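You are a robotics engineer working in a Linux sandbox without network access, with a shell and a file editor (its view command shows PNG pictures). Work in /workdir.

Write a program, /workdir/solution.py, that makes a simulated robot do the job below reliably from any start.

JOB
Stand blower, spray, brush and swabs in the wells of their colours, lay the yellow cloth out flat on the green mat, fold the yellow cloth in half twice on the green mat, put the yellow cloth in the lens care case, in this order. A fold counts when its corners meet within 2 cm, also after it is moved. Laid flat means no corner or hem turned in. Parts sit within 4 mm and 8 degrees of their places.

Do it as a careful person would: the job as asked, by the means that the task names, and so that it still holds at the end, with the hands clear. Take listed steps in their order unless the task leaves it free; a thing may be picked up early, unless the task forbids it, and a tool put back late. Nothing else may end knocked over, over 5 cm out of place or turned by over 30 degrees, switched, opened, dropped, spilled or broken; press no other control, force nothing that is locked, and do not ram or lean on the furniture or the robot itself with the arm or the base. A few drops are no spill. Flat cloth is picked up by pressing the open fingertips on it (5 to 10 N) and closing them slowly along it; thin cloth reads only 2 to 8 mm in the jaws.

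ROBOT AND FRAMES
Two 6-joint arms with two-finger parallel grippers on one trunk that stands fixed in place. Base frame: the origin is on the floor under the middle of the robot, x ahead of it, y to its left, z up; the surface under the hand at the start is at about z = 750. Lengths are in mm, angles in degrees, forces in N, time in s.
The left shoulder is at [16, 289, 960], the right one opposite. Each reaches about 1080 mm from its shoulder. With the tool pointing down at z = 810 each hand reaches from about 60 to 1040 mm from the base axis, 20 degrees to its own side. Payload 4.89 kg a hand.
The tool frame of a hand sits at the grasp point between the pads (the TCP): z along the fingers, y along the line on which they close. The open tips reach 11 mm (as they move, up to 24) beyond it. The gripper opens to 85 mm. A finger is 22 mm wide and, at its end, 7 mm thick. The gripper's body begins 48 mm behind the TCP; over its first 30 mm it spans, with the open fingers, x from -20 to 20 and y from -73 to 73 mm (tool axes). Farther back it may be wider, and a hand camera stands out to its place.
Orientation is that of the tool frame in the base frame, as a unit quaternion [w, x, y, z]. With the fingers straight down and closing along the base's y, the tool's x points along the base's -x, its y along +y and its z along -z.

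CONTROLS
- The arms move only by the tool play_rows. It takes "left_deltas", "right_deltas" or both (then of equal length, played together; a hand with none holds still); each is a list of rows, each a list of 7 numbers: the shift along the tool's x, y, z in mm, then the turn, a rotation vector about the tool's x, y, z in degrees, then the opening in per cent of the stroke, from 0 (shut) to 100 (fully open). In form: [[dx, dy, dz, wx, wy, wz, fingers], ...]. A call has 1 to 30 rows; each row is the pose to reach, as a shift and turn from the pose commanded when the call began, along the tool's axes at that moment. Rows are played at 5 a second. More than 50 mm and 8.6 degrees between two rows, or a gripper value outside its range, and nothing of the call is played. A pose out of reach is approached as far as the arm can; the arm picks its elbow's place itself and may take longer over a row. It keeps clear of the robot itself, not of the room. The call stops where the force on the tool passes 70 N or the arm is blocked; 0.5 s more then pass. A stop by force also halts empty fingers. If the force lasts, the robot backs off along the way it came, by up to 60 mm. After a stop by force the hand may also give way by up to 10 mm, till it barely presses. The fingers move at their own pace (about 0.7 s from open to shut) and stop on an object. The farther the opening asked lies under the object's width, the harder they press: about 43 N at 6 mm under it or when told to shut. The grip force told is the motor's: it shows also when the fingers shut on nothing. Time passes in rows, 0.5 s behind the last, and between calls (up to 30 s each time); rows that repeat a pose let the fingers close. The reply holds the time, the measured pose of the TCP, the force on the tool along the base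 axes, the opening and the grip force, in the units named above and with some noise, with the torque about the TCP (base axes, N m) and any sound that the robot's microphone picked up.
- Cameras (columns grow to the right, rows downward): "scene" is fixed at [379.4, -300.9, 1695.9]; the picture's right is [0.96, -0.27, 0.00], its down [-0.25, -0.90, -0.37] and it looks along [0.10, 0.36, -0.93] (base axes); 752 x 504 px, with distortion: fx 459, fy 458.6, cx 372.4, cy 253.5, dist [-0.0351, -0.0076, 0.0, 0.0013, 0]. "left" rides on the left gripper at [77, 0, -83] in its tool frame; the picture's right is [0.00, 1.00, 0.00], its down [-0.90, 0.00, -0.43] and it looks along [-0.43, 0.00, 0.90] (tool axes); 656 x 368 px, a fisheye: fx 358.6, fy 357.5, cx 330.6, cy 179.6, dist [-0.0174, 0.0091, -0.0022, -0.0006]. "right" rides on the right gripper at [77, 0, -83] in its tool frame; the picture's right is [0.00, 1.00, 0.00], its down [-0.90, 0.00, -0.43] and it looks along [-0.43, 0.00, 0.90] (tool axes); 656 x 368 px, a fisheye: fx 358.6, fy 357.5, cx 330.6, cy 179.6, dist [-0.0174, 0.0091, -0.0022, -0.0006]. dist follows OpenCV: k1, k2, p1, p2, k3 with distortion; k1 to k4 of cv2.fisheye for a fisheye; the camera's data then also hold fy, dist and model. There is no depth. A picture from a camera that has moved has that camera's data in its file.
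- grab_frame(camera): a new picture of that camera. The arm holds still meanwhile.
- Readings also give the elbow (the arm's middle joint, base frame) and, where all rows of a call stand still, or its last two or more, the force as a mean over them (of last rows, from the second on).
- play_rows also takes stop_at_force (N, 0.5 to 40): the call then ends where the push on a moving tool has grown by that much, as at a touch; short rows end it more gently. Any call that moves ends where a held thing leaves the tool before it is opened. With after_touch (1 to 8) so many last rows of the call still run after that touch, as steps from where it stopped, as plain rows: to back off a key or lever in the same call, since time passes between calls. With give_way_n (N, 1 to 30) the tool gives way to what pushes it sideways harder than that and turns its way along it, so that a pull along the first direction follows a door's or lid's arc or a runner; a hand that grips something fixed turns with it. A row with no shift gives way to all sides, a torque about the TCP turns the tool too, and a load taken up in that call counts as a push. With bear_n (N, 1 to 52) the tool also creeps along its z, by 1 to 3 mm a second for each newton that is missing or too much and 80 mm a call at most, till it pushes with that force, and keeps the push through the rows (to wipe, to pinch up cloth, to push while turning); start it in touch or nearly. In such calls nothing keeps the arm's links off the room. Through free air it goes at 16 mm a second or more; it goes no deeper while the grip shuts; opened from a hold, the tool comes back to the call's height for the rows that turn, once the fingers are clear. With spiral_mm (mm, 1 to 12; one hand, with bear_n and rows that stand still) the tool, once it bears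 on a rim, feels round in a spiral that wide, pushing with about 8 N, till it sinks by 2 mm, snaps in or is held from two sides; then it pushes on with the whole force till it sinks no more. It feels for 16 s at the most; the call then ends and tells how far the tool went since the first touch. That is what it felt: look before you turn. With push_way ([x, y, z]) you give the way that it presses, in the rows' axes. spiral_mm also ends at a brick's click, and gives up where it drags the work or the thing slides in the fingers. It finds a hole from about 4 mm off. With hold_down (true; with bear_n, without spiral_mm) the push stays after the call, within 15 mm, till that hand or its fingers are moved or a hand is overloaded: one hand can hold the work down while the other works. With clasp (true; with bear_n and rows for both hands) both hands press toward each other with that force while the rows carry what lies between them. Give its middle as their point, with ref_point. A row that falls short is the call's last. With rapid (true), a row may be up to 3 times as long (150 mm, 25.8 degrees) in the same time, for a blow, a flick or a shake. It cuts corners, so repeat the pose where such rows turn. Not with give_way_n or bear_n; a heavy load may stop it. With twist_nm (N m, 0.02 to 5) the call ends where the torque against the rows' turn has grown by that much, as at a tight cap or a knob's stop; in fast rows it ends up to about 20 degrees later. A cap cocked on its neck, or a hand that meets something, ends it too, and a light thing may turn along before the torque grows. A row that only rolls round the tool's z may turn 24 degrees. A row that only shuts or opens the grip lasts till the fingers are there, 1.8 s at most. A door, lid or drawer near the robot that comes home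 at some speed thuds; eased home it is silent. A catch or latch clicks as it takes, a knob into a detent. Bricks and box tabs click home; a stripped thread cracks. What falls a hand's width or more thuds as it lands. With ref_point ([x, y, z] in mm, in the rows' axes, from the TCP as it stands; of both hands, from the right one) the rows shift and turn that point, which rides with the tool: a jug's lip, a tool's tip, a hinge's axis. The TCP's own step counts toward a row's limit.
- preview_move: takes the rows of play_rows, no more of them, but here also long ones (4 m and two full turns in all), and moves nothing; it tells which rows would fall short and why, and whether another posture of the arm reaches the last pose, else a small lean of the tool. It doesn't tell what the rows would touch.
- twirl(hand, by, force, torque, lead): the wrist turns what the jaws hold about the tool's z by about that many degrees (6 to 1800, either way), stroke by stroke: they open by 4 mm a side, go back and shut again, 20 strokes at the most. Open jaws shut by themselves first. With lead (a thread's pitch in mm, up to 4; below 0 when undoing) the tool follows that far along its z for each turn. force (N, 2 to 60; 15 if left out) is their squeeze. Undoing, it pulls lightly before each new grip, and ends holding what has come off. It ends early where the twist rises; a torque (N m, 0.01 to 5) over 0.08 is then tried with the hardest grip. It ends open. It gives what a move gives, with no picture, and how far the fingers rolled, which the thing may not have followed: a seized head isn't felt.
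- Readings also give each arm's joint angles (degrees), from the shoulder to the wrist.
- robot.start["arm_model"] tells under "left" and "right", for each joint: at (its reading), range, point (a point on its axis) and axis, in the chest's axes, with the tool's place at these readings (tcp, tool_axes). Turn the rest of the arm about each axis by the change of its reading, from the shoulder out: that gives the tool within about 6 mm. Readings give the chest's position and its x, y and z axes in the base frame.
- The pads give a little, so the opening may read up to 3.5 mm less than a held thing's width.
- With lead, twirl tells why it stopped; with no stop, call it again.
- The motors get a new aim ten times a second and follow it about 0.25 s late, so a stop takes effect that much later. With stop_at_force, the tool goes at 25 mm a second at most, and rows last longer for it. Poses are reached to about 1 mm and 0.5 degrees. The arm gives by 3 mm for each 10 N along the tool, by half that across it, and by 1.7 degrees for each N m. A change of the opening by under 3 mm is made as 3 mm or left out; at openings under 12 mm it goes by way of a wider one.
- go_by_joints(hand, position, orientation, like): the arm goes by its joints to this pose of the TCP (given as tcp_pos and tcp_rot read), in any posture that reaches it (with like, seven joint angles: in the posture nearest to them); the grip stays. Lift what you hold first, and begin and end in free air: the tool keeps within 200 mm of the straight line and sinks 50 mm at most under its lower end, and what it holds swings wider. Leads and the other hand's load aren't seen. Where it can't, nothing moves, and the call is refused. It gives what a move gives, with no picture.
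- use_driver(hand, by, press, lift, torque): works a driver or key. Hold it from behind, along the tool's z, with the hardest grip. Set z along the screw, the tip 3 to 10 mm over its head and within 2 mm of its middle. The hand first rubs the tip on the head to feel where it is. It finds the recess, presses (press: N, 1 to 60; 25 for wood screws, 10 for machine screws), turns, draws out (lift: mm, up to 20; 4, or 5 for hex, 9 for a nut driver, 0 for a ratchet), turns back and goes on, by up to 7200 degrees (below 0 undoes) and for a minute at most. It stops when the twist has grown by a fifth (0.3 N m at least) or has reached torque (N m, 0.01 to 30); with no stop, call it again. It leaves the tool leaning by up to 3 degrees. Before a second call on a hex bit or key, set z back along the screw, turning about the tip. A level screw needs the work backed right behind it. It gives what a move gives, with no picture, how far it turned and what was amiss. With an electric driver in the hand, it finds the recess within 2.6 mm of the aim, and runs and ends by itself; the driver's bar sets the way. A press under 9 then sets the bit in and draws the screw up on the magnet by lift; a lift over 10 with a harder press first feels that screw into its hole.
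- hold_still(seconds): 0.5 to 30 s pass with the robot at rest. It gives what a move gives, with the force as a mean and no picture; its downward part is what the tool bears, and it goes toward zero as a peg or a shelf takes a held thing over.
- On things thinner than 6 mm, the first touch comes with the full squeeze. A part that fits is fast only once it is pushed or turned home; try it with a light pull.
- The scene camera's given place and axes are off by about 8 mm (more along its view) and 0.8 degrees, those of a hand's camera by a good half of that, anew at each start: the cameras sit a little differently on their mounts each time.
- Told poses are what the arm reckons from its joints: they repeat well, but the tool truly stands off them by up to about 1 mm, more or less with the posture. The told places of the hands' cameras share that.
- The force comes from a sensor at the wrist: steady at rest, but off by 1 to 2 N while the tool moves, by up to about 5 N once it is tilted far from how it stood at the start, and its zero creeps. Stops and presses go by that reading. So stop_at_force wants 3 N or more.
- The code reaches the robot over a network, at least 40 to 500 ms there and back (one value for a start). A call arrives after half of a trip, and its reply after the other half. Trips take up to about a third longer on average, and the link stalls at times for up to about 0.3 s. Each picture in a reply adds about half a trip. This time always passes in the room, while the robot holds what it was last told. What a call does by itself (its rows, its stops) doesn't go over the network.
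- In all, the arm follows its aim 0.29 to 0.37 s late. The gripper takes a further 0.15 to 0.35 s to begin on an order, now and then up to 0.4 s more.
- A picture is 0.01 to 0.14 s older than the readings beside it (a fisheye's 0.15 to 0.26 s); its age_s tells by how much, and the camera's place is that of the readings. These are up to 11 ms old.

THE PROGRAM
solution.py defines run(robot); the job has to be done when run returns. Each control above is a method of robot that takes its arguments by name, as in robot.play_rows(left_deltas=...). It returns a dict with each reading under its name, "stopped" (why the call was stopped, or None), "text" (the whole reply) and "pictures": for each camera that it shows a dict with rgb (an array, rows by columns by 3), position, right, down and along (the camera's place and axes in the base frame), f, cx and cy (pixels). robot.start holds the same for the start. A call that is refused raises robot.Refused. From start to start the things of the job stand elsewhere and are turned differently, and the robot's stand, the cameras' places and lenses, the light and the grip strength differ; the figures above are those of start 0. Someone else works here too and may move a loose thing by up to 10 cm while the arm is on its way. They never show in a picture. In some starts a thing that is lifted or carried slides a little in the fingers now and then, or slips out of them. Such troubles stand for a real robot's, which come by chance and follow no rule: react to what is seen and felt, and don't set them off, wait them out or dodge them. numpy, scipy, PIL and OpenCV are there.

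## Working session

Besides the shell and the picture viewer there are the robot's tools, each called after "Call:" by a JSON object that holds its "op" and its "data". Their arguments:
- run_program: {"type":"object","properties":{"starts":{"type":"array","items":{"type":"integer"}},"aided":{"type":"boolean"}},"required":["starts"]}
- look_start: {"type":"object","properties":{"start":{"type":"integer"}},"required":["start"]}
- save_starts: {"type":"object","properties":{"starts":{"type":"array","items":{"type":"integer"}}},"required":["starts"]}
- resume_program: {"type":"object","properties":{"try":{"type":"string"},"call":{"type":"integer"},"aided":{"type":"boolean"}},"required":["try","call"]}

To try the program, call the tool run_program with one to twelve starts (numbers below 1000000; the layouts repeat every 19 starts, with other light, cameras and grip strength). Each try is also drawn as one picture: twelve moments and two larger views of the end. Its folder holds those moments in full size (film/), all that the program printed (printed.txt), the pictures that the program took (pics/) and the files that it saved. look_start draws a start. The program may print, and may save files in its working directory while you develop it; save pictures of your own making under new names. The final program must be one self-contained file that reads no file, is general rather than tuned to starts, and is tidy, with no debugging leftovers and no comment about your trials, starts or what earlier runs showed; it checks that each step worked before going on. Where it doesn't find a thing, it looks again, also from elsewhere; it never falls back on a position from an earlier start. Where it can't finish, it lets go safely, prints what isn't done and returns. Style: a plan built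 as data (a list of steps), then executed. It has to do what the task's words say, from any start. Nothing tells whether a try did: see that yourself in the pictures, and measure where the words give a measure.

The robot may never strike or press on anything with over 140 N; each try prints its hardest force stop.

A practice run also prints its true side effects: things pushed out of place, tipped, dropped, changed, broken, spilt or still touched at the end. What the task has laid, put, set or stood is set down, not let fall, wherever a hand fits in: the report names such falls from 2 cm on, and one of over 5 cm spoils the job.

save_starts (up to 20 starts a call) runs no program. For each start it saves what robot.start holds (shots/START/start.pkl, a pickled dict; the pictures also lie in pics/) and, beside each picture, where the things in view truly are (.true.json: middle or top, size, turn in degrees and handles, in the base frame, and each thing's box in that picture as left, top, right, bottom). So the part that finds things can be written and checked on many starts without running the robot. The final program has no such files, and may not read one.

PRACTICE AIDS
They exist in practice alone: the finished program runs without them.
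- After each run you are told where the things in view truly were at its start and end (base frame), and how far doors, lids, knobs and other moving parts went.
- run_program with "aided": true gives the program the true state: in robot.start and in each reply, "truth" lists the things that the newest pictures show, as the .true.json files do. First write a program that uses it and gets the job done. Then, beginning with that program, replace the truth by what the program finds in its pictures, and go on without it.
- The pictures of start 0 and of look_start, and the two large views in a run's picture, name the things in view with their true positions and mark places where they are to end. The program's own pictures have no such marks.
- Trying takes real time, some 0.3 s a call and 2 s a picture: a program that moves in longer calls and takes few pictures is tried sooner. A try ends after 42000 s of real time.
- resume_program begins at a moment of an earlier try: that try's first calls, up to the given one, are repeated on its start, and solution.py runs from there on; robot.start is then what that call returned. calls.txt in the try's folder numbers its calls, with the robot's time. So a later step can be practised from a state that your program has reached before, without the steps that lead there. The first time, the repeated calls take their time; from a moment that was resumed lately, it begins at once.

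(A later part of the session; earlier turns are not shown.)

```bash
cd /workdir; cat dev/src/50_cloth.py
```

```text
# ---------------------------------------------------------------- handling cloth

class Spoiled(Exception):
    """The cloth is out of shape and has to be laid out anew."""


def cloth_home(bench):
    return bench.on_mat(0, -8)


def search_cloth(bench):
    """Roughly where the cloth is, from views of the whole work place."""
    plans = [Plan(view, bench.mat.middle, 650, TABLE_Z + 10, 5.0) for view in bench.overview()]
    patch = largest_patch(np.any([is_colour(p.rgb, 'yellow') & p.seen for p in plans], axis=0))
    if patch.sum() < 120:
        raise Trouble('the yellow cloth is not in sight')
    return plans[0].xy[patch].mean(axis=0)


def see_cloth(bench, near):
    """The cloth from above: with both hands' cameras where both arms reach, else with the nearer one."""
    rig = bench.rig
    for attempt, height in enumerate((1200, 1320, 1250, 1350)):
        near = search_cloth(bench) if attempt == 2 else near
        poses = {hand: camera_over(near + [0, OUTWARD[hand] * 130], height, 0.0, 0.3 * (height - TABLE_Z)) for hand in HANDS}
        if all(rig.reaches(hand, pose) for hand, pose in poses.items()) and norm(near - bench.mat.middle) < 170:
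            rig.move({hand: rig.over(hand, pose, CLEAR_Z) for hand, pose in poses.items()}, hold=2)
            views = [rig.view(hand) for hand in HANDS]
        else:
            hand = HANDS[int(near[1] < 0)]
            bench.park(other(hand))
            views = [bench.look_at(hand, near, height)]
        level = CASE_FLOOR_Z if in_case(bench, near) else MAT_Z
        cloth = find_cloth(views, near, level)
        if cloth:
            bench.cloth = cloth
            note_cloth(cloth)
            return cloth
        part = find_cloth(views[:1], near, level, whole=False)
        near = part.middle if part else near
    raise Trouble('the yellow cloth cannot be seen as a whole')


def touch_down(rig, grips, force, level=MAT_Z):
    """Presses open fingertips on the cloth."""
    def above(rise):
        return {hand: grip._replace(pos=at(grip.pos, level + tip_reach(grip.gap) + rise)) for hand, grip in grips.items()}

    height = min(CLEAR_Z, *(rig.aim[hand].pos[2] for hand in grips))
    rig.move({hand: rig.over(hand, pose, height) for hand, pose in above(45).items()})
    rig.move({hand: [pose] for hand, pose in above(7).items()}, step=20, hold=1)
    rig.move({hand: [rig.aim[hand]] for hand in grips}, hold=5, bear_n=force)


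def shut_on_cloth(rig, hands, force, shut=0.0):
    """Shuts the pressing fingers slowly and lifts them a little; True if each hand has cloth."""
    try:
        rig.move({hand: [rig.changed(hand, gap=max(rig.aim[hand].gap * k / 4, shut)) for k in (3, 2, 1, 0)] for hand in hands},
                 bear_n=force)
        pressed = [rig.width(hand) for hand in hands]
        rig.move({hand: [rig.changed(hand, 14)] for hand in hands}, hold=2)
    except Slipped:
        return False
    note('PINCH', pressed, [rig.width(hand) for hand in hands])
    return all(rig.pinches(hand) for hand in hands)


def pinch(rig, grips, level=MAT_Z):
    touch_down(rig, grips, 7, level)
    if shut_on_cloth(rig, grips, 7):
        return True
    release(rig, grips, 40, level)
    return False


def release(rig, hands, gap, level=MAT_Z, height=3):
    """Lets cloth go with the fingertips at a small height over it, and rises."""
    rig.move({hand: [rig.changed(hand, pos=at(rig.aim[hand].pos, level + 24 + height))] for hand in hands}, step=15)
    rig.move({hand: [rig.changed(hand, gap=gap)] for hand in hands}, hold=2)
    rig.move({hand: [rig.changed(hand, 25), rig.changed(hand, 70)] for hand in hands}, step=25)


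def tips_at(pose, xy, z, lean=(0.0, 0.0)):
    """A pose changed so that its fingertips, leaning, are at a place."""
    pose = pose._replace(lean=np.asarray(lean, float))
    return pose._replace(pos=at(xy, z) - tip_reach(pose.gap) * rotation(pose).apply([0, 0, 1]))


def slip_off(rig, hands, way, gap):
    """Opens hands that lean out along a direction, the lower finger staying put, and draws them out from under the cloth."""
    def opened(hand, share, out=0.0, rise=0.0):
        pose = rig.aim[hand]
        cos, sin = unit(norm(pose.lean))
        return pose._replace(pos=pose.pos + at(-way * cos, sin) * gap * share / 2 + at(way * out, rise), gap=gap * share)

    rig.move({hand: [opened(hand, 0.5), opened(hand, 1)] for hand in hands}, hold=2)
    rig.move({hand: [rig.changed(hand, pos=rig.aim[hand].pos + at(way * out, rise)) for out, rise in ((30, 6), (42, 30))]
              for hand in hands}, step=10)
    rig.move({hand: [rig.changed(hand, 50, lean=(0.0, 0.0))] for hand in hands})


def give_up_hold(bench):
    """After a slip or a stop: lays on the mat what a hand still holds, and clears the hands."""
    rig = bench.rig
    holders = [hand for hand in HANDS if rig.pinches(hand)]
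    for hand in HANDS:
        if hand not in holders[:1]:
            rig.go(hand, rig.changed(hand, gap=40.0), hold=1)
            bench.park(hand)
    for hand in holders[:1]:
        try:
            rig.go(hand, *rig.over(hand, rig.changed(hand, pos=at(bench.on_mat(60, 0), 830), lean=(0.0, 0.0)), 1000), step=30)
        except Slipped:
            pass
        release(rig, [hand], 40)


def together(*stations):
    """Paths for each hand from a row of poses for all of them."""
    return {hand: [station[hand] for station in stations] for hand in stations[0]}


# ---------------------------------------------------------------- laying the cloth flat

def free_grip(bench, xy, gap, *later):
    """A hand and a pose to pinch at a place, from which it also reaches some later places."""
    rig = bench.rig
    options = [(hand, Pose(at(xy, CLEAR_Z), yaw, gap)) for hand in HANDS for yaw in (0.0, 45.0, -45.0, 90.0, -90.0)]
    options = [(hand, pose) for hand, pose in options
               if all(rig.reaches(hand, pose._replace(pos=at(p, CLEAR_Z))) for p in (xy, *later))]
    if not options:
        raise Trouble('the yellow cloth is out of reach')
    return max(options, key=lambda o: min(hand_clearance(bench, xy, o[1].yaw), 30) - 0.01 * abs(o[1].yaw)
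               + 0.001 * OUTWARD[o[0]] * xy[1])


def inside_point(cloth, way, depth=22):
    """The place well inside the outline that lies farthest along a direction."""
    contour = cloth.outline.astype(np.float32)
    places = cloth.middle + grid((180, 4), (180, 4))
    depths = np.array([cv2.pointPolygonTest(contour, place, True) for place in places.tolist()])
    places = places[depths >= min(depth, depths.max())]
    return places[(places @ way).argmax()]


def tow(bench, cloth):
    """Draws the cloth by its leading end on to the middle of the mat."""
    rig = bench.rig
    shift = cloth_home(bench) - cloth.outline.mean(axis=0)
    xy = inside_point(cloth, shift)
    hand, grip = free_grip(bench, xy, 44.0, xy + shift)
    bench.park(other(hand))
    if not pinch(rig, {hand: grip}):
        return cloth.middle
    rig.go(hand, rig.changed(hand, pos=at(xy + shift * 0.1, 800)), rig.changed(hand, pos=at(xy + shift, 795)), step=20)
    release(rig, [hand], 50)
    return cloth_home(bench)


def hang_out(bench, cloth, choice):
    """Lifts the cloth by one place so that it falls open, and trails it on to the mat."""
    rig = bench.rig
    boxed = in_case(bench, cloth.middle)
    corners = sorted(cloth.corners, key=trueness, reverse=True)
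    if boxed or not corners:
        xy = inside_point(cloth, bench.case.middle - cloth.middle, 45)
    else:
        corner = corners[choice % len(corners)]
        xy = corner.tip + unit(corner.inward) * 22
    start, end = bench.on_mat(-20, -170), bench.on_mat(-20, 110)
    hand, grip = free_grip(bench, xy, 36.0, start, end)
    bench.park(other(hand))
    if not pinch(rig, {hand: grip}, CASE_FLOOR_Z if boxed else MAT_Z):
        return cloth.middle
    stations = [(xy, 1130), (start, 1130), (start, 1080), (end, 800)]
    rig.go(hand, *[rig.changed(hand, pos=at(*station)) for station in stations], step=25)
    release(rig, [hand], 42)
    return cloth_home(bench)


def trueness(corner):
    """How likely a pointed place is one of the cloth's own corners, not the end of a fold."""
    return np.exp(-((corner.angle - 85) / 45) ** 2) / (1 + max(corner.rise - 0.5, 0) / 3)


def hem_grips(bench, first, second, lay):
    """Grips on the two ends of a hem that will lead along the heading `lay`, and the turn that this takes."""
    outward = heading(second.tip - first.tip) - 90
    turn = wrap(lay - outward)
    ends = dict(zip(HANDS, (second, first) if unit(lay)[0] > 0 else (first, second)))
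    grips = {}
    for hand, corner in ends.items():
        square = outward + (135 if corner is first else -135)
        skew = np.clip(wrap(corner.inward - square), -30, 30)
        depth = 21 if corner.angle > 65 else 30
        grips[hand] = Pose(at(corner.tip + unit(corner.inward) * depth, CLEAR_Z),
                           bench.mat.angle - 90 * OUTWARD[hand] - turn + skew, 34.0)
    apart = norm(grips['left'].pos - grips['right'].pos)
    fits = abs(turn) < 115 and apart > 115 and all(bench.rig.reaches(hand, grip) for hand, grip in grips.items())
    return (grips, turn) if fits else None


def best_hem(bench, cloth, tried):
    """The grips, turn and laying direction for the two corners that most likely end one hem."""
    options = []
    for first, second in itertools.permutations(cloth.corners, 2):
        chord = second.tip - first.tip
        if norm(chord) > CLOTH_SIDE + 14:
            continue
        beyond = cloth.outline.take(first.index + np.arange((second.index - first.index) % len(cloth.outline)), axis=0, mode='wrap')
        skews = [wrap(first.inward - heading(chord) - 45), wrap(second.inward - heading(chord) - 135)]
        merit = (trueness(first) + trueness(second) + ramp(norm(chord), 150, 240) + ramp(norm(chord), 228, 240) / 2
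                 - 4 * max(area_of(beyond), 0) / cloth.area - np.abs(skews).sum() / 120
                 - sum(norm(first.tip - a) + norm(second.tip - b) < 70 for a, b in tried))
        for way, cost in ((0, 0.0), (180, 0.25)):
            lay = bench.mat.angle + way
            if found := hem_grips(bench, first, second, lay):
                options.append((merit - cost - abs(found[1]) / 600, *found, lay, (first.tip, second.tip)))
    note('hems', [(round(float(o[0]), 2), int(o[2]), int(o[3]), np.int32(o[4]).tolist()) for o in sorted(options, key=lambda o: -o[0])[:4]])
    return max(options, key=lambda option: option[0], default=None)


def spread(bench, grips, turn, lay):
    """Lifts the pinched hem, draws it taut and trails the cloth out over the mat."""
    rig = bench.rig
    home, way = cloth_home(bench), unit(lay)
    begin = {hand: rig.aim[hand] for hand in HANDS}
    middle, span = (begin['left'].pos + begin['right'].pos)[:2] / 2, norm(begin['left'].pos - begin['right'].pos)
    across = bench.mat.angle + 90

    def holding(xy, z, apart, share=1.0):
        side = unit(across - turn * (1 - share)) * apart / 2
        return {hand: Pose(at(xy + OUTWARD[hand] * side, z),
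                           share * (across - 90 - 90 * OUTWARD[hand]) + (1 - share) * begin[hand].yaw, 0.0) for hand in HANDS}

    hanging, slack = home - way * 60, min(span, 185)
    rig.move(together(*[holding(middle + (hanging - middle) * k, 830 + 240 * k, span + (slack - span) * k, k)
                        for k in np.linspace(0, 1, 7)]), step=35, hold=2)
    rig.move(together(holding(hanging, 1070, 330)), step=4, stop_at_force=3)
    span = norm(rig.pos('left') - rig.pos('right')) - 3
    note('TAUT', span, rig.width('left'), rig.width('right'))
    if not all(rig.pinches(hand) for hand in HANDS):
        raise Slipped('the yellow cloth')
    end = home + way * (CLOTH_SIDE / 2 - 22)
    if way[0] > 0:      # over the table's front edge, which combs the cloth out
        back = home - way * (MAT_SIZE[0] / 2 + 25)
        stations = [(hanging, 1070), (back, 1060), (back, 830), (back + way * 40, 800), (end - way * 30, 797)]
    else:
        back = home - way * 185
        while not all(rig.reaches(hand, pose) for hand, pose in holding(back, 1030, span).items()):
            back = back + way * 10
        stations = [(hanging, 1070), (back, 1030), (back + way * 15, 995), (back + way * 60, 975), (end - way * 45, 805)]
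    rig.move(together(*[holding(xy, z, span) for xy, z in stations], holding(end, 780 + V['air'], span)), step=25)
    release(rig, HANDS, 44, height=V['air'])


def stroke(rig, grips, shift):
    """Presses fingertips on the cloth and draws it along the mat."""
    touch_down(rig, grips, 5)
    rig.move({hand: [rig.changed(hand, pos=rig.aim[hand].pos + at(shift, 0))] for hand in grips}, step=5, hold=1, bear_n=5)
    rig.move({hand: [rig.changed(hand, 45)] for hand in grips}, step=20)


def smooth(bench, cloth):
    """Draws the cloth to and fro by its hems; the mat pulls out what is rucked or turned under behind."""
    rig = bench.rig
    middle = cloth.middle
    for axis in (0, 1):
        along = unit(cloth.angle + 90 * axis)
        offset = along @ (middle - cloth_home(bench))
        side = -1.0 if offset > 0 else 1.0
        for way, length in ((along * side, 30 + abs(offset)), (-along * side, 30)):
            place = middle + way * (cloth.size[axis] / 2 - 34)
            if axis == 0 and V['two']:
                grips = {hand: Pose(at(place + unit(cloth.angle + 90) * OUTWARD[hand] * 92, CLEAR_Z),
                                    cloth.angle - 90 * OUTWARD[hand], 0.0) for hand in HANDS}
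            else:
                hand = 'left' if way[1] > 0.5 else 'right'
                grips = {hand: Pose(at(place, CLEAR_Z), cloth.angle - 90 * OUTWARD[hand] * axis, OPEN)}
                bench.park(other(hand))
            stroke(rig, grips, way * length)
            middle = middle + way * (length - 4)
            peek(bench, 'stroke')


def is_spread(cloth):
    tips = np.array([c.tip for c in cloth.corners if abs(c.angle - 90) < 28]).reshape(-1, 2)
    return len(tips) >= 3 and cloth.size.min() > 222 and cloth.size.max() < 262 and cloth.area > 0.9 * CLOTH_SIDE ** 2


def lay_flat(bench):
    near = bench.cloth.middle if bench.cloth else bench.heap.mean(axis=0) if len(bench.heap) else search_cloth(bench)
    tried, stale, widest, smoothed = [], 0, 0.0, 0
    for attempt in range(ROUNDS):
        cloth = see_cloth(bench, near)
        on_mat = box_distance(cloth.outline, bench.mat.middle, MAT_SIZE, bench.mat.angle).max() < 4
        if is_flat(cloth) and on_mat and smoothed:
            return
        stale, widest = (0, cloth.area) if cloth.area > 1.04 * widest else (stale + 1, widest)
        near = cloth_home(bench)
        try:
            if in_case(bench, cloth.middle) or V['hang'] and attempt == 0:
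                near = hang_out(bench, cloth, attempt)
            elif norm(cloth.outline.mean(axis=0) - near) > 110:
                near = tow(bench, cloth)
            elif is_spread(cloth) and not smoothed:
                smooth(bench, cloth)
                smoothed, stale = 1, 0
            elif stale < 4 and (hem := best_hem(bench, cloth, tried)):
                _, grips, turn, lay, ends = hem
                tried, smoothed = tried[-1:] + [ends], 0
                if pinch(bench.rig, grips):
                    spread(bench, grips, turn, lay)
            else:
                near, stale, widest, smoothed = hang_out(bench, cloth, attempt), 0, 0.0, 0
        except (Slipped, Blocked):
            give_up_hold(bench)
    raise Trouble('the yellow cloth does not lie flat')


# ---------------------------------------------------------------- folding

def box_corner(cloth, x, y):
    return cloth.middle + turned(cloth.size / 2 * [x, y], cloth.angle)


def lay_down(rig, hands, way, end, hang, run, level, lean, gap):
    """Lowers hanging cloth so that it trails behind the fingertips, whose middle stops over `end`."""
    begin = {hand: rig.aim[hand] for hand in hands}
    middle = np.mean([pose.pos[:2] for pose in begin.values()], axis=0)

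    def holding(back, rise, share=0.0):
        return {hand: tips_at(pose, pose.pos[:2] + end - way * back - middle, level + rise, -way * lean * share)
                for hand, pose in begin.items()}

    height = begin[hands[0]].pos[2] - level - 24
    rig.move(together(holding(run, max(height, hang + 15)), holding(run, hang + 15)), step=25, hold=3)
    rig.move(together(holding(run - 10, hang - 6), holding(run - hang + 8, 24, 0.7), holding(0, 11, 1.0)), step=15, hold=1)
    if lean:
        slip_off(rig, hands, way, gap)
    else:
        release(rig, hands, gap, level)


def fold_once(bench):
    """Lifts the cloth by the middles of its side hems, so that it hangs in half, and lays it down."""
    rig = bench.rig
    for _ in range(3):
        cloth = bench.cloth
        if not is_flat(cloth):
            raise Spoiled
        grips = {hand: Pose(at(box_corner(cloth, 0, OUTWARD[hand] * 0.87), CLEAR_Z), cloth.angle - 90 * OUTWARD[hand], 40.0)
                 for hand in HANDS}
        rig.move({hand: rig.over(hand, grip, CLEAR_Z) for hand, grip in grips.items()}, hold=2)
        for hand in HANDS:
            close = find_cloth([rig.view(hand)], cloth.middle, whole=False, half=200)
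            ends = [corner_near(close, box_corner(cloth, x, OUTWARD[hand]), 16) for x in (-1, 1)]
            if None in ends:
                break
            along = unit(cloth.angle)
            grips[hand] = grips[hand]._replace(
                pos=grips[hand].pos + at(along * (along @ ((ends[0].tip + ends[1].tip) / 2 - grips[hand].pos[:2]) + V['off']), 0))
        else:
            if pinch(rig, grips):
                break
        see_cloth(bench, cloth.middle)
    else:
        raise Spoiled
    middle = (rig.aim['left'].pos + rig.aim['right'].pos) / 2
    rig.move({hand: [rig.changed(hand, pos=at(rig.aim[hand].pos, 905))] for hand in HANDS}, step=25)
    lay_down(rig, HANDS, unit(cloth.angle), bench.on_mat(50, -4), 108, 158, MAT_Z, V['lean1'], 30)
    strip = see_cloth(bench, cloth_home(bench))
    if not is_strip(strip):
        raise Spoiled


def is_strip(cloth):
    return (np.abs(cloth.size - [CLOTH_SIDE / 2, CLOTH_SIDE]) < [14, 16]).all() and cloth.area > 0.86 * cloth.size.prod()


def is_packet(cloth):
    return (np.abs(cloth.size - CLOTH_SIDE / 2) < 24).all() and cloth.area > 0.8 * cloth.size.prod()


def edge_along(cloth, start, way):
    """Where a line from a place inside the cloth crosses its outline."""
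    offsets = cloth.outline - start
    ahead = offsets[(offsets @ way > 0) & (np.abs(cross(way, offsets)) < 9)] @ way
    return start + way * np.median(ahead) if len(ahead) else None


def scoop(rig, hand, edge, inward, yaw, gap, bite, tilts, force, shut):
    """Takes all layers at an edge: one finger presses on them, the other sweeps in along the mat."""
    def pose(width, z):
        tilt = np.interp(width, [16, gap], tilts[::-1])
        tips = tips_at(Pose(None, yaw, width), edge + inward * (bite - width / 2), 0, inward * tilt)
        return tips._replace(pos=at(tips.pos, z + tip_reach(width) - tip_reach(gap)))

    touch_down(rig, {hand: pose(gap, CLEAR_Z)}, force)
    note('TOUCHED', rig.pos(hand)[2] - tip_reach(gap) - MAT_Z, rig.readings[hand + '_moment'])
    z = rig.aim[hand].pos[2]
    rig.go(hand, *[pose(width, z) for width in np.repeat(np.linspace(gap, 18, int((gap - 18) / 4) + 1)[1:], 2)], bear_n=force)
    spy(rig, hand)
    return shut_on_cloth(rig, [hand], force, shut)


def fold_again(bench):
    """Takes both layers at the strip's right end and carries them over on to its left end."""
    rig, hand = bench.rig, 'right'
    for attempt in range(4):
        strip = bench.cloth
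        if not is_strip(strip):
            raise Spoiled
        bench.park(other(hand))
        along, across = unit(strip.angle + 90), unit(strip.angle)
        corner = box_corner(strip, -1, -1)
        rig.go(hand, *rig.over(hand, Pose(at(corner + across * 47 + along * 10, 860), strip.angle, 50.0), 860), hold=2)
        close = find_cloth([rig.view(hand)], corner, whole=False, half=150)
        tip = corner_near(close, corner, 20)
        edge = tip and edge_along(close, tip.tip + across * V['side'] + along * 30, -along)
        if edge is not None:
            if scoop(rig, hand, edge, along, strip.angle, *V['scoop']) and carry_over(bench, hand, strip, tip.tip):
                if not is_packet(see_cloth(bench, box_corner(strip, 0, 0.5))):
                    raise Spoiled
                return
            release(rig, [hand], 44)
        see_cloth(bench, strip.middle)
    raise Spoiled


def carry_over(bench, hand, strip, tip):
    """Carries the held end over; where the lower layer has stayed behind, it is brought back instead."""
    rig = bench.rig
    along, across = unit(strip.angle + 90), unit(strip.angle)
    begin = rig.aim[hand]
    beside = across * (across @ (begin.pos[:2] - tip)) - along * (V['scoop'][1] + 2)

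    def arch(target, angles):
        return [tips_at(begin, begin.pos[:2] + (target - begin.pos[:2]) * (1 - np.cos(t)) / 2, MAT_Z + 15 + 55 * np.sin(t),
                        -along * V['lean2'] * max(2 * t / np.pi - 1, 0)) for t in np.radians(angles)]

    goal = box_corner(strip, -1, 1)
    rig.go(hand, *arch(goal + beside, [20, 40, 60, 80]), step=15, hold=2)
    aim = rig.aim[hand]
    view = rig.view(hand)
    rig.aim[hand] = aim
    bared = tip + across * 16 + along * 12 + turned(grid((10, 2), (8, 2)), strip.angle)
    left_behind = view.sample(is_colour(view.rgb, 'yellow').astype(np.float32), np.column_stack([bared, np.full(len(bared), MAT_Z)]))
    note('BEHIND', left_behind.mean()); ct('arch')
    if left_behind.mean() > 0.4:
        rig.go(hand, *arch(goal + beside, [60, 40, 20, 0]), rig.changed(hand, pos=begin.pos - at(along * 20, 6)), step=15)
        return False
    seen = corner_near(find_cloth([view], goal, whole=False, half=150), goal, 25)
    note('goal', goal, seen and seen.tip, 'beside', beside)
    rig.go(hand, *arch(goal + beside, [95, 110, 130, 150, 165, 180]), step=12, hold=2)
    spy(rig, hand); ct('down')
    slip_off(rig, [hand], along, 34)
    return True


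# ---------------------------------------------------------------- packing

def tray_way(bench, hand, yaw, outward):
    """The heading along which the folded cloth is best trailed into the tray, and the hand's yaw for it."""
    tray = on_case(bench.case, TRAY_MIDDLE)
    options = []
    for way in bench.case.angle + np.arange(0, 360, 90):
        for turned_yaw in bench.rig.yaws(hand, tray, yaw + way - outward, 360):
            places = [tray + unit(way) * s for s in (-70, 40)]
            if all(bench.rig.reaches(hand, Pose(at(xy, 1000), turned_yaw, 0.0)) for xy in places):
                room = min(hand_clearance(bench, xy, turned_yaw) for xy in places)
                options.append((min(room, 25) - 0.05 * abs(turned_yaw - yaw), way, turned_yaw))
    if not options:
        raise Trouble('the lens care case is out of reach')
    return max(options)[1:]


def pack(bench):
    """Takes the folded cloth by its last fold, all layers at once, and trails it into the tray."""
    rig, hand = bench.rig, 'left'
    bench.park(other(hand))
    locate_case(bench, hand)
    for _ in range(3):
        packet = bench.cloth
        if not is_packet(packet):
            raise Spoiled
        inward = unit(packet.angle + 90)
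        expected = box_corner(packet, 0, -1)
        rig.go(hand, *rig.over(hand, Pose(at(expected + inward * 10, CLEAR_Z), packet.angle, 36.0), CLEAR_Z), hold=2)
        close = find_cloth([rig.view(hand)], expected, whole=False, half=150)
        edge = close and edge_along(close, expected + inward * 30, -inward)
        if edge is not None and norm(edge - expected) < 10 and corner_near(close, box_corner(packet, -1, -1), 15):
            if scoop(rig, hand, edge, inward, packet.angle, *pack_variant()):
                break
            release(rig, [hand], 44)
        see_cloth(bench, packet.middle)
        bench.park(other(hand))
    else:
        raise Spoiled
    way, yaw = tray_way(bench, hand, rig.aim[hand].yaw, packet.angle - 90)
    tray = on_case(bench.case, TRAY_MIDDLE)
    lifted = rig.changed(hand, pos=at(edge + inward * 70, 900), lean=(0.0, 0.0))
    rig.go(hand, lifted, lifted._replace(pos=at(lifted.pos, 1000)), lifted._replace(pos=at(tray, 1000), yaw=yaw), step=25, hold=2)
    case = locate_case(bench, hand, rig.view(hand))
    ct('hang')
    lay_down(rig, [hand], unit(way), on_case(case, TRAY_MIDDLE) + unit(way) * 38, 98, CASE_FLOOR_Z, 30)
    if not is_packed(bench):
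        raise Spoiled


def is_packed(bench):
    bench.park('right')
    tray = on_case(bench.case, TRAY_MIDDLE)
    view = bench.look_at('left', tray, 1080)
    case = locate_case(bench, 'left', view)
    bench.cloth = packet = find_cloth([view], tray, CASE_FLOOR_Z) or see_cloth(bench, tray)
    note_cloth(packet)
    return is_packet(packet) and box_distance(packet.outline, on_case(case, TRAY_MIDDLE), TRAY_SIZE, case.angle).max() < 0
```

```bash
cd /workdir; cat dev/e14.py dev/devhooks.py dev/mk.sh
```

```text
TABLE = {95: (48, 45, 'PFD'), 96: (35, 45, 'QDS'), 97: (61, 45, 'FSP'), 99: (48, 35, 'DFQ'), 100: (35, 35, 'SDF'), 103: (61, 45, 'PSD'),
         105: (48, 45, 'QFS'), 107: (35, 45, 'FDP'), 109: (61, 35, 'DSQ'), 110: (48, 45, 'SFD'), 111: (48, 35, 'FFF'), 112: (61, 45, 'DDD')}
def true_corners(b, tag):
    b.rig.view('scene'); return ct(tag)
def fitted(oc):
    m = oc[:, :2].mean(0); a = np.mean([wrap(heading(c[:2] - m) - 45, 0, 90) for c in oc]); return m, a
def rough_flat(b):
    near = b.heap.mean(axis=0) if len(b.heap) else search_cloth(b); tried = []
    for attempt in range(7):
        cloth = see_cloth(b, near); t = truth('yellow cloth'); oc = np.array(t['own_corners']); near = cloth_home(b)
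        if t['lies_open'] >= 0.93 and norm(oc - np.roll(oc, 1, 0)).min() > 215: return True
        try:
            if norm(cloth.outline.mean(axis=0) - near) > 110: near = tow(b, cloth)
            elif hem := best_hem(b, cloth, tried):
                _, grips, turn, lay, ends = hem; tried = tried[-1:] + [ends]
                if pinch(b.rig, grips): spread(b, grips, turn, lay)
            else: near = hang_out(b, cloth, attempt)
        except (Slipped, Blocked) as e: note('EXC', e); give_up_hold(b)
def comb(rig, spots, force, level=MAT_Z, rise=5):
    """spots: hand -> (from, to, yaw)"""
    def pose(k, z): return {h: Pose(at(s[k], level + 24 + z), s[2], 0.0) for h, s in spots.items()}
    height = min(CLEAR_Z, *(rig.aim[h].pos[2] for h in spots))
    rig.move({h: rig.over(h, p, height) for h, p in pose(0, 40).items()})
    rig.move(together(pose(0, rise), pose(1, rise)), step=12, hold=1)
    rig.move({h: [rig.aim[h]] for h in spots}, hold=4, bear_n=force)
def rise(rig, hands, by=45): rig.move({h: [rig.changed(h, by)] for h in hands}, step=20)
def iron(b):
    rig = b.rig; oc = ct('spread'); m, a = fitted(oc)
    for sx in (1, -1):
        comb(rig, {h: (m + turned([sx * 88, OUTWARD[h] * 88], a), m + turned([sx * 113, OUTWARD[h] * 113], a), a - 90 * OUTWARD[h]) for h in HANDS}, 8); rise(rig, HANDS)
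    rise(rig, HANDS, 60); oc = true_corners(b, 'dabbed'); m, a = fitted(oc)
    for sx in (1, -1):
        comb(rig, {h: (m + turned([sx * 88, OUTWARD[h] * 63], a), m + turned([sx * 113, OUTWARD[h] * 63], a), a - 90 * OUTWARD[h]) for h in HANDS}, 3)
        rig.move({h: [rig.changed(h, pos=rig.aim[h].pos + at(turned([0, OUTWARD[h] * 70], a), 0))] for h in HANDS}, step=6, hold=1, bear_n=3); rise(rig, HANDS)
    rise(rig, HANDS, 60); oc = true_corners(b, 'wiped x'); m, a = fitted(oc)
    try:
        b.park(*HANDS)
        for sy in (1, -1):
            comb(rig, {h: (m + turned([OUTWARD[h] * 75, sy * 88], a), m + turned([OUTWARD[h] * 75, sy * 113], a), a - 90 * OUTWARD[h]) for h in HANDS}, 3)
            rig.move({h: [rig.changed(h, pos=rig.aim[h].pos + at(turned([OUTWARD[h] * 58, 0], a), 0))] for h in HANDS}, step=6, hold=1, bear_n=3); rise(rig, HANDS)
    except Blocked as e: note('EXC', e); rise(rig, HANDS)
    rise(rig, HANDS, 60); see_cloth(b, m); ct('wiped y')
def by_side(oc):
    """near/far x, -y/+y"""
    near, far = oc[np.argsort(oc[:, 0])[:2]], oc[np.argsort(oc[:, 0])[2:]]
    return near, far
def drape(b):
    rig = b.rig; near, far = by_side(ct('flat')); p, q = near[:, :2].mean(0), far[:, :2].mean(0); a = heading(q - p)
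    grips = {'right': Pose(at(p + unit(a) * 16, CLEAR_Z), a, 40.0), 'left': Pose(at(q - unit(a) * 16, CLEAR_Z), a, 40.0)}
    rig.move({h: rig.over(h, g, CLEAR_Z) for h, g in grips.items()})
    if not pinch(rig, grips): raise Spoiled
    span = norm(grips['left'].pos - grips['right'].pos); mid = (p + q) / 2
    rig.move({h: [rig.changed(h, pos=at(rig.aim[h].pos, 905)), rig.changed(h, pos=at(mid + unit(b.mat.angle) * OUTWARD[h] * span / 2, 905), yaw=b.mat.angle)] for h in HANDS}, step=25)
    lay_down(rig, HANDS, unit(b.mat.angle + 90), b.on_mat(-148 - 24 + 16 + span / 2, 50), 108, 158, MAT_Z, 0, 30)
    b.strip = see_cloth(b, b.on_mat(-40, 0)); note('GAPS fold1', gaps(ct('fold1')))
def pairs(b):
    t = np.array(truth('yellow cloth')['own_corners']); return t[b.low[0]], t[b.top[0]], t[b.low[1]], t[b.top[1]]
def trim(b):
    rig = b.rig; nl, nt, fl, ft = pairs(b); err = {'right': (nl - nt)[:2], 'left': (fl - ft)[:2]}; note('ERR1', err)
    if max(norm(e) for e in err.values()) < 7: return
    grips = {'right': Pose(at(nt[:2] + [42, 24], CLEAR_Z), 0., 0.), 'left': Pose(at(ft[:2] + [-22, 24], CLEAR_Z), -90., 0.)}
    rig.move({h: rig.over(h, g, CLEAR_Z) for h, g in grips.items()})
    touch_down(rig, grips, 3, MAT_Z + 3)
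    rig.move({h: [rig.changed(h, pos=rig.aim[h].pos + at(err[h], 0))] for h in HANDS}, step=4, hold=2, bear_n=3); rise(rig, HANDS, 100)
    b.strip = see_cloth(b, b.on_mat(-40, 0)); nl, nt, fl, ft = pairs(b); note('ERR1 after', (nl - nt), (fl - ft))
def face_grip(rig, hand, place, inward, yaw, lean):
    shut = tips_at(Pose(None, yaw, 0.0), place, MAT_Z + 4, inward * lean)
    grip = shut._replace(gap=54.0); before = grip._replace(pos=grip.pos - rotation(grip).apply([0, 0, 50]))
    rig.go(hand, *rig.over(hand, before, CLEAR_Z), hold=2); spy(rig, hand)
    rig.go(hand, grip, step=15, hold=2); spy(rig, hand)
    rig.go(hand, *[grip._replace(gap=g) for g in (42, 30, 18, 8, 0)], hold=2); note('FACE', rig.width(hand), rig.pos(hand) - grip.pos, rig.force(hand)); spy(rig, hand)
def turn_over(b, side, lean):
    rig, hand = b.rig, 'right'; b.park('left'); nl, nt, fl, ft = pairs(b); c0, c1 = (nl + nt)[:2] / 2, (fl + ft)[:2] / 2
    along = unit(heading(c1 - c0)); across = turned(along, 90); edge = b.on_mat(-148 - 3, 0)[0]
    start = c0 + across * side; depth = (edge - start[0]) / along[0]; start = start + along * depth; note('DEPTH', depth)
    face_grip(rig, hand, start, along, heading(along) + 90, lean); ct('gripped')
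    begin = rig.aim[hand]; goal = c1 + across * side - along * depth
    def arch(angles): return [tips_at(begin, start + (goal - start) * (1 - np.cos(t)) / 2, MAT_Z + 4 + 9 * t / np.pi + 72 * np.sin(t), along * np.interp(t, [0, np.pi * .4, np.pi * .85], [lean, 0, -40])) for t in np.radians(angles)]
    rig.go(hand, *arch([15, 30, 50, 70, 90]), step=15, hold=1); spy(rig, hand); ct('arch')
    rig.go(hand, *arch([110, 130, 150, 165, 180]), step=12, hold=2); spy(rig, hand); ct('down')
    slip_off(rig, [hand], along, 20)
    see_cloth(b, b.on_mat(10, 0)); note('GAPS fold2', gaps(ct('fold2')))
def settle_corner(b):
    rig = b.rig; oc = ct('before dab'); p = b.cloth; c = oc[:, :2].mean(0); d = unit(heading(c - p.middle))
    if oc[:, 2].max() < 764: return
    b.park('left'); comb(rig, {'right': (c - d * 35, c - d * 10, 0.)}, 5, MAT_Z + 8, 8); rise(rig, ['right'], 100)
    see_cloth(b, p.middle); note('GAPS dabbed', gaps(ct('dabbed')))
def transport(b, key):
    rig, hand, p = b.rig, 'right', b.cloth; note('TRANSPORT', key); b.park('left')
    ax, ay = unit(p.angle), unit(p.angle + 90)
    if key in 'PQ':
        edge = edge_along(p, p.middle, -ax)
        pose = Pose(at(edge - ax * 22, CLEAR_Z), p.angle, 60.) if key == 'P' else tips_at(Pose(None, p.angle + 90, OPEN), edge + ax * (41 - 10), CLEAR_Z, ax * 16)
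        touch_down(rig, {hand: pose}, 3, MAT_Z + (0 if key == 'P' else 13))
        rig.go(hand, rig.changed(hand, pos=rig.aim[hand].pos + at(ax * 45, 0)), step=4, hold=1, bear_n=3); spy(rig, hand)
        rig.go(hand, rig.changed(hand, pos=rig.aim[hand].pos + at(-ax * 6, 4)), rig.changed(hand, pos=rig.aim[hand].pos + at(-ax * 10, 80)), step=15)
    else:
        out = -ax if key == 'F' else (ay - ax) / 2 ** .5
        tip = corner_near(p, box_corner(p, -1, 1), 25); tip = tip.tip if tip else box_corner(p, -1, 1) - out * 5
        if key == 'S':
            touch_down(rig, {hand: Pose(at(tip - out * 20, CLEAR_Z), heading(-out), OPEN)}, 6)
            rig.go(hand, *[rig.changed(hand, gap=g) for g in np.linspace(OPEN, 18, 15)], bear_n=6); spy(rig, hand)
            ok, bite = shut_on_cloth(rig, [hand], 6), 22
        else:
            bite = 44
            ok = scoop(rig, hand, edge_along(p, p.middle, out) if key == 'F' else tip, -out, wrap(heading(out) + 90, 45, 180), 52., bite, (3.5, 5.5), 6, 0.)
        if not ok: note('MISSED'); release(rig, [hand], 44); see_cloth(b, p.middle); return
        size = 123 if key == 'F' else 174; hang = size - bite + 5; a = rig.aim[hand]
        rig.go(hand, tips_at(a, a.pos[:2] - out * 12, MAT_Z + 45), tips_at(a, a.pos[:2] - out * (hang - 10), MAT_Z + hang + 5), tips_at(a, a.pos[:2] - out * (hang - 10), MAT_Z + 200), step=15, hold=3)
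        spy(rig, hand); oc = ct('hang'); note('GAPS hang', gaps(oc), rig.width(hand))
        lay_down(rig, [hand], out, b.on_mat(0, 0) + out * (size / 2 - bite), hang, hang + 22, MAT_Z, 0 if key == 'S' else 30, 70 if key == 'S' else 36)
    see_cloth(b, b.on_mat(0, 0)); note('GAPS moved', key, gaps(ct('moved')))
    settle_corner(b)
def run(robot):
    b = Bench(Spy(robot)); rig = b.rig
    side, lean, seq = TABLE[START]; V.update(air=12); note('V', TABLE[START])
    try:
        survey(b); make_room(b)
        if not rough_flat(b): note('NOT FLAT'); return
        iron(b); save_state(b, 'flat')
        oc = ct('flat'); order = np.argsort(oc[:, 0]); ends = [sorted(order[:2], key=lambda i: oc[i, 1]), sorted(order[2:], key=lambda i: oc[i, 1])]
        b.low, b.top = [e[0] for e in ends], [e[1] for e in ends]; note('LAYERS low', b.low, 'top', b.top)
        drape(b); trim(b); b.strip = None; save_state(b, 'strip')
        turn_over(b, side, lean); save_state(b, 'packet')
        inspect(b, {'right': (ct('packet')[:, :2].mean(0), 90)}, 'packet'); settle_corner(b)
        for key in seq:
            if b.cloth.size.max() > 175: break
            transport(b, key)
    except Exception: note(traceback.format_exc()); print('exception')


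# ---- dev hooks
import os, pickle, time, traceback
np.set_printoptions(precision=2, suppress=True, linewidth=250, legacy='1.25')
T0 = time.time()
DEV = {'calls': 0, 't': 0, 'log': None, 'truth': None}
def note(*a):
    if DEV['log']: print(f"[{DEV['calls']} {DEV['t']:.1f}|{time.time()-T0:.0f}]", *[round(float(x), 2) if isinstance(x, (float, np.floating)) else x for x in a], file=DEV['log'], flush=True)
class Spy:
    def __init__(s, r): s.r = r; s.start = r.start; s.Refused = r.Refused; DEV['log'] = open('log.txt', 'w'); DEV['truth'] = r.start.get('truth')
    def __getattr__(s, n):
        def f(**k):
            rep = getattr(s.r, n)(**k); DEV['calls'] += 1; DEV['t'] = rep.get('time_s', DEV['t'])
            if 'truth' in rep: DEV['truth'] = rep['truth']
            return rep
        return f
_view = Rig.view
def _spyview(s, camera):
    v = _view(s, camera); note('view', camera)
    pickle.dump({'pic': dict(v.picture), 'mount': s.mounts.get(camera), 'gap': s.width(camera) if camera in HANDS else 85., 'aim': {h: tuple(s.aim[h]) for h in HANDS}, 'truth': DEV['truth']}, open(f"v{DEV['calls']:03d}_{camera}.pkl", 'wb'))
    return v
Rig.view = _spyview
def truth(name, top=False):
    for t in DEV['truth'] or []:
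        if t['name'] == name and ('top' in t) == top: return t
def ct(tag=''):
    t = truth('yellow cloth')
    if t is None: return None
    oc = np.array(t['own_corners']); note('TRUE', tag, oc.astype(int).tolist(), 'open', t['lies_open'], 'top', t['top_z'], 'sides', norm(oc - np.roll(oc, -1, 0)).round().tolist()); return oc
def save_state(b, tag):
    d = {k: v for k, v in b.__dict__.items() if k != 'rig'}
    d = {k: (('Spot', tuple(v)) if isinstance(v, Spot) else ('Cloth', tuple(v._replace(corners=[tuple(c) for c in v.corners]))) if isinstance(v, Cloth) else [i.name for i in v] if k == 'stood' else v) for k, v in d.items()}
    pickle.dump({'bench': d, 'mounts': b.rig.mounts, 'aim': {h: tuple(b.rig.aim[h]) for h in HANDS}, 'shoulder': b.rig.shoulder, 'readings': {k: v for k, v in b.rig.readings.items() if k != 'pictures'}}, open(f"state_{tag}.pkl", 'wb')); note('STATE', tag)
def load_state(robot, path):
    d = pickle.load(open(path, 'rb')); r = robot.start
    robot.start = {**d['readings'], **r}
    b = Bench(robot)
    for k, v in d['bench'].items():
        setattr(b, k, Spot(*v[1]) if isinstance(v, tuple) and v[0] == 'Spot' else Cloth(*v[1])._replace(corners=[Corner(*c) for c in v[1][1]]) if isinstance(v, tuple) and v[0] == 'Cloth' else [i for i in ITEMS if i.name in v] if k == 'stood' else v)
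    b.rig.mounts = d['mounts']; b.rig.aim = {h: Pose(*d['aim'][h]) for h in HANDS}
    return b
START = int(os.getcwd().split('start')[-1].split('_')[0]) if 'start' in os.getcwd() else -1
ROUNDS = 8
def note_cloth(c):
    oc = ct('seen')
    note('outline', 'area', c.area / CLOTH_SIDE**2, c.middle, c.size, c.angle, [(k.tip.astype(int).tolist(), int(k.angle), round(float(k.rise), 1), -1 if oc is None else int(norm(oc[:, :2] - k.tip).min())) for k in c.corners])
def spy(rig, h):
    aim = rig.aim[h]; rig.view(h); rig.aim[h] = aim
V = {}
def peek(b, tag):
    b.rig.view('scene'); return ct(tag)
def gaps(oc):
    return [int(round(norm(oc[i] - oc[j]))) for i, j in itertools.combinations(range(4), 2)]
def inspect(b, spots, tag, level=MAT_Z):
    """spots: hand -> (xy, yaw)"""
    rig = b.rig
    for h in HANDS:
        if h not in spots: b.park(h)
    for back, height in ((110, 150), (45, 170)):
        rig.move({h: rig.over(h, camera_over(xy, level + height, yaw, back), 850) for h, (xy, yaw) in spots.items()}, hold=2)
        for h in spots: rig.view(h); note('INSPECT', tag, h, xy_list(spots[h][0]))
def xy_list(p): return [round(float(x), 1) for x in p]
#!/bin/bash
cd /workdir/dev; cat src/*.py devhooks.py > lib.py
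if [ $# -gt 0 ]; then cat lib.py "$@" > ../solution.py; fi
```

```bash
cd /workdir/dev; grep -n "VAR" e[1-9].py x*.py base0.py | cut -c1-260 | head -30; cat cz.py cm.py lg.sh mock.py; cat /tmp/mk14.py
```

```text
e6.py:1:VAR = (START // 19) % 4
e6.py:102:            spread(b, cs, oc, *pair, o.mean(0), VAR, f'r{r}')
e6.py:108:        grips = {h: Pose(at(m + OUTWARD[h] * unit(a + 90) * (size[1] / 2 - 16), 0), a - 90 * OUTWARD[h], [36, 44][VAR % 2]) for h in HANDS}
e6.py:113:        pinch(rig, {'right': Pose(at(m, 0), a, [44, 56][VAR // 2])}, [7, 10][VAR % 2])
x0.py:1:VAR = (START // 19) % 4
x0.py:50:    note('VARIANT', n); print('variant', n); return n
# cz.py COLS HALF STEP run:start:from:to | files : contrast-stretched top views with true corners (z in label)
import sys; sys.path.insert(0,'/workdir/dev')
from cm import *
def tile2(f,half,step):
    d=pickle.load(open(f,'rb')); v=View(d['pic'],d['mount'],d['gap'])
    t=[x for x in (d['truth'] or []) if x['name']=='yellow cloth']
    p=Plan(v,[600,0],500,754,4.0); c=p.xy[largest_patch(is_colour(p.rgb,'yellow'))].mean(0)
    p=Plan(v,c,half,754,step); y=is_colour(p.rgb,'yellow'); g=p.rgb[...,1].astype(float); m=np.median(g[y]); s=np.clip(150+(g/m-1)*420,0,255)
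    im=np.where(y[...,None],np.dstack([s,s,s*0.6]),p.rgb*0.45).astype(np.uint8)
    im=np.ascontiguousarray(im[::-1,::-1]); n=len(im)-1
    px=lambda q:(int(n-(q[1]-p.origin[1])/step),int(n-(q[0]-p.origin[0])/step))
    if t:
        for k,q in enumerate(t[0]['own_corners']):
            q2=v.on_level(v.project(np.array([q],float)),754)[0]
            cv2.circle(im,px(q2),2,(255,0,0),-1); cv2.putText(im,f'{q[2]-753:.0f}',(px(q2)[0]+3,px(q2)[1]-3),0,0.4,(0,255,255),1)
    cv2.putText(im,f.split('/')[-2][4:]+' '+f.split('/')[-1][:4]+(' %.2f top %d'%(t[0]['lies_open'],t[0]['top_z']-753) if t else ''),(4,12),0,0.42,(255,255,255),1)
    return im
if __name__=='__main__':
    cols,half,step=int(sys.argv[1]),float(sys.argv[2]),float(sys.argv[3]); fs=[]
    for a in sys.argv[4:]:
        if ':' in a:
            r,s,*k=a.split(':'); f=seen_files(r,s); fs+=f[int(k[0]):(int(k[1]) if len(k)>1 and k[1] else None)] if k else f
        else: fs.append(a)
    sheet([tile2(f,half,step) for f in fs],cols)
# cm.py COLS files...: top views (x up, y left) with true corners and found corners
import sys; sys.path.insert(0,'/workdir')
from lib import *
def tile(f,half=190,step=1.0,z=754):
    d=pickle.load(open(f,'rb')); v=View(d['pic'],d['mount'],d['gap'])
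    t=[x for x in (d['truth'] or []) if x['name']=='yellow cloth']
    if t: c=np.array(t[0]['centre'][:2])
    else:
        p=Plan(v,[600,0],500,z,4.0); c=p.xy[largest_patch(is_colour(p.rgb,'yellow'))].mean(0)
    p=Plan(v,c,half,z,step); im=np.ascontiguousarray(p.rgb[::-1,::-1]); n=len(im)-1
    px=lambda q:(int(n-(q[1]-p.origin[1])/step),int(n-(q[0]-p.origin[0])/step))
    if t:
        for k,q in enumerate(t[0]['own_corners']):
            cv2.circle(im,px(q),3,(255,0,0),-1); cv2.putText(im,str(k),px(q),0,0.5,(255,255,255),1)
    o=find_cloth([v],c)
    if o is not None:
        for k in o.corners:
            if k.angle<125: cv2.line(im,px(k.tip),px(k.tip-unit(k.inward)*12),(0,0,255),2)
    cv2.putText(im,f.split('/')[-2][4:]+' '+f.split('/')[-1][:4]+(' %.2f'%t[0]['lies_open'] if t else ''),(4,16),0,0.5,(255,255,255),1)
    return im
def sheet(ims,cols):
    ims=ims+[ims[0]*0]*(-len(ims)%cols)
    cv2.imwrite('/tmp/m.jpg',np.vstack([np.hstack(ims[i:i+cols]) for i in range(0,len(ims),cols)])[...,::-1])
def seen_files(run,s,pat='outline'):
    import re,glob
    out=[]
    for l in open(f'/workdir/runs/{run}_start{s}/log.txt'):
        if re.search(r'\] '+pat,l): out+=glob.glob(f'/workdir/runs/{run}_start{s}/v{int(l[1:].split()[0]):03d}_*.pkl')
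    return out
if __name__=='__main__':
    cols=int(sys.argv[1]); fs=[]
    for a in sys.argv[2:]:
        if ':' in a:
            r,s,*k=a.split(':'); f=seen_files(r,s); fs+=f[int(k[0]):(int(k[1]) if len(k)>1 else None)] if k else f
        else: fs.append(a)
    sheet([tile(f) for f in fs],cols)
#!/bin/bash
# lg.sh RUN START [pattern]
grep -v "move None" /workdir/runs/$1_start$2/log.txt | grep -v "\] view" | sed 's/the force on the tool changed by as much as was asked; the commanded pose now lies on the row.s line, as far along as the tool got/TOUCH/; s/array//g; s/np.float64//g; s/  */ /g' | grep -E "${3:-.}" | cut -c1-${4:-230}
import sys, os; sys.path.insert(0,'/workdir'); sys.path.insert(0,'/workdir/dev')
os.makedirs('/tmp/mock_start%s'%(sys.argv[1] if len(sys.argv)>1 else 0),exist_ok=True); os.chdir('/tmp/mock_start%s'%(sys.argv[1] if len(sys.argv)>1 else 0))
import lib; from lib import *
st=pickle.load(open('/workdir/shots/7/start.pkl','rb'))
CAM=np.array([[0,1,0],[-.9026,0,-.4305],[-.4305,0,.9026]]).T
class Mock:
    class Refused(Exception): pass
    def __init__(s,shapes,readings):
        s.start={**st,**readings}; s.r={k:v for k,v in s.start.items() if k!='pictures'}; s.shapes=shapes; s.t=0; s.held=False
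    def pose(s,h):
        w,x,y,z=s.r[h+'_tcp_rot']; return np.array(s.r[h+'_tcp_pos'],float),Rot.from_quat([x,y,z,w])
    def play_rows(s,**k):
        stopped=None
        for h in HANDS:
            rows=k.get(h+'_deltas')
            if not rows: continue
            assert 1<=len(rows)<=30
            p,R=s.pose(h); last=(np.zeros(3),Rot.identity())
            if 'stop_at_force' in k: rows=rows[:max(len(rows)//5,1)]; stopped='touch'
            for r in rows:
                q=Rot.from_rotvec(r[3:6],degrees=True)
                assert norm(r[:3]-last[0])<=50 and np.degrees((last[1].inv()*q).magnitude())<=8.6,(r,last)
                last=(np.array(r[:3]),q)
            p=p+R.apply(last[0]); R=R*last[1]; g=rows[-1][6]*.85
            if 'bear_n' in k: p[2]=777
            if p[2]<772: print('LOW',h,p)
            if g==0: s.held=True
            if g>0 and s.held and s.r[h+'_width']<3: s.held=False; s.shapes=s.shapes[1:] or s.shapes
            x,y,z,w=R.as_quat(); s.r.update({h+'_tcp_pos':p.tolist(),h+'_tcp_rot':[w,x,y,z],h+'_width':max(g,2.)})
        s.t+=len(k.get("left_deltas") or k["right_deltas"])*.2+.7
        return {**s.r,'stopped':stopped,'text':'','time_s':s.t}
    def grab_frame(s,camera):
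        pic=dict(st['pictures'][camera])
        if camera!='scene':
            p,R=s.pose(camera); pic['position']=p+R.apply([77,0,-83]); A=R.as_matrix()@CAM
            pic['right'],pic['down'],pic['along']=A.T
        v=View(pic); H,W=v.rgb.shape[:2]; px=np.stack(np.meshgrid(np.arange(W),np.arange(H)),-1).reshape(-1,2)
        xy=v.on_level(px,754); im=np.zeros((H*W,3),np.uint8)+[110,50,35]
        im[box_distance(xy,[544,10],MAT_SIZE)<0]=[70,140,95]
        poly=s.shapes[0]
        if s.held and len(s.shapes)==3: poly=box_corners([545,55],[124,150],2)
        im=im.reshape(H,W,3).astype(np.uint8)
        if len(poly)==4: poly=np.concatenate([np.linspace(a,b,30) for a,b in zip(poly,np.roll(poly,-1,0))])
        uv=v.project(np.column_stack([poly,np.full(len(poly),754)])); uv=uv[uv[:,0]>-999]
        if len(uv): cv2.fillPoly(im,[np.int32(uv*16)],(230,185,50),shift=4)
        pic['rgb']=im
        return {'pictures':{camera:pic},'time_s':s.t}
def rec(n):
    d=pickle.load(open(f'/workdir/runs/{n}_right.pkl','rb')); t=[x for x in d['truth'] if x['name']=='yellow cloth'][0]; m=[x for x in d['truth'] if x['name']=='green mat'][0]
    return find_cloth([View(d['pic'],d['mount'])],t['centre'][:2]).outline[::2]-m['top'][:2]+[544,10]
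if __name__=='__main__':
    shapes=[rec('007_start64/v106'),rec('007_start64/v117'),rec('007_start49/v161'),rec('007_start73/v178'),rec('007_start64/v137')+[0,20],box_corners([545,5],[124,246],2),box_corners([545,66],[128,130],2),box_corners([550,290],[128,130],-19)]
    path='/workdir/runs/007_start64/state_room.pkl'
    b=load_state(Spy(Mock(shapes,pickle.load(open(path,'rb'))['readings'])),path); b.rig.mounts={}
    lib.locate_case=lambda bench,hand,view=None: bench.case
    for f in (lay_flat,fold_once,fold_again,pack): f(b); print('done',f.__name__,DEV['t'])
    hang_out(b,b.cloth,0); b.cloth=see_cloth(b,b.cloth.middle); give_up_hold(b); print(search_cloth(b))
import sys; sys.argv=['x','95']; sys.path.insert(0,'/workdir/dev')
import mock; from mock import *
import lib
exec(open('/workdir/dev/e14.py').read(), lib.__dict__)
lib.V.update(air=12)
shapes=[rec('007_start64/v137')+[0,20],box_corners([495,5],[246,124],2),box_corners([555,5],[128,130],2)]
path='/workdir/runs/007_start64/state_room.pkl'
m=Mock(shapes,pickle.load(open(path,'rb'))['readings'])
m.r.pop('truth',None); b=load_state(Spy(m),path); b.rig.mounts={}
def settruth(c): lib.DEV['truth']=[{'name':'yellow cloth','own_corners':c,'lies_open':1,'top_z':760}]
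settruth([[666,132,753],[422,130,753],[424,-112,755],[666,-112,753]])
b.heap=np.array([[544,10.]]); print(lib.rough_flat(b)); m.shapes=shapes[:1]; lib.iron(b); print('iron',DEV['t'])
b.low,b.top=[2,3],[1,0]
m.shapes=shapes[1:2]; lib.drape(b); print('drape',DEV['t'])
settruth([[616,-45,757],[372,-50,757],[374,-56,753],[616,-56,753]])
lib.trim(b); print('trim',DEV['t']); m.shapes=shapes[2:]
lib.turn_over(b,48,45); print('turn',DEV['t'])
settruth([[616,-45,757],[612,-50,767],[614,-56,763],[616,-56,753]])
lib.inspect(b, {'right': (ct('packet')[:, :2].mean(0), 90)}, 'packet'); lib.settle_corner(b)
for k in 'PQFDS': lib.transport(b,k); print(k,DEV['t'])
```

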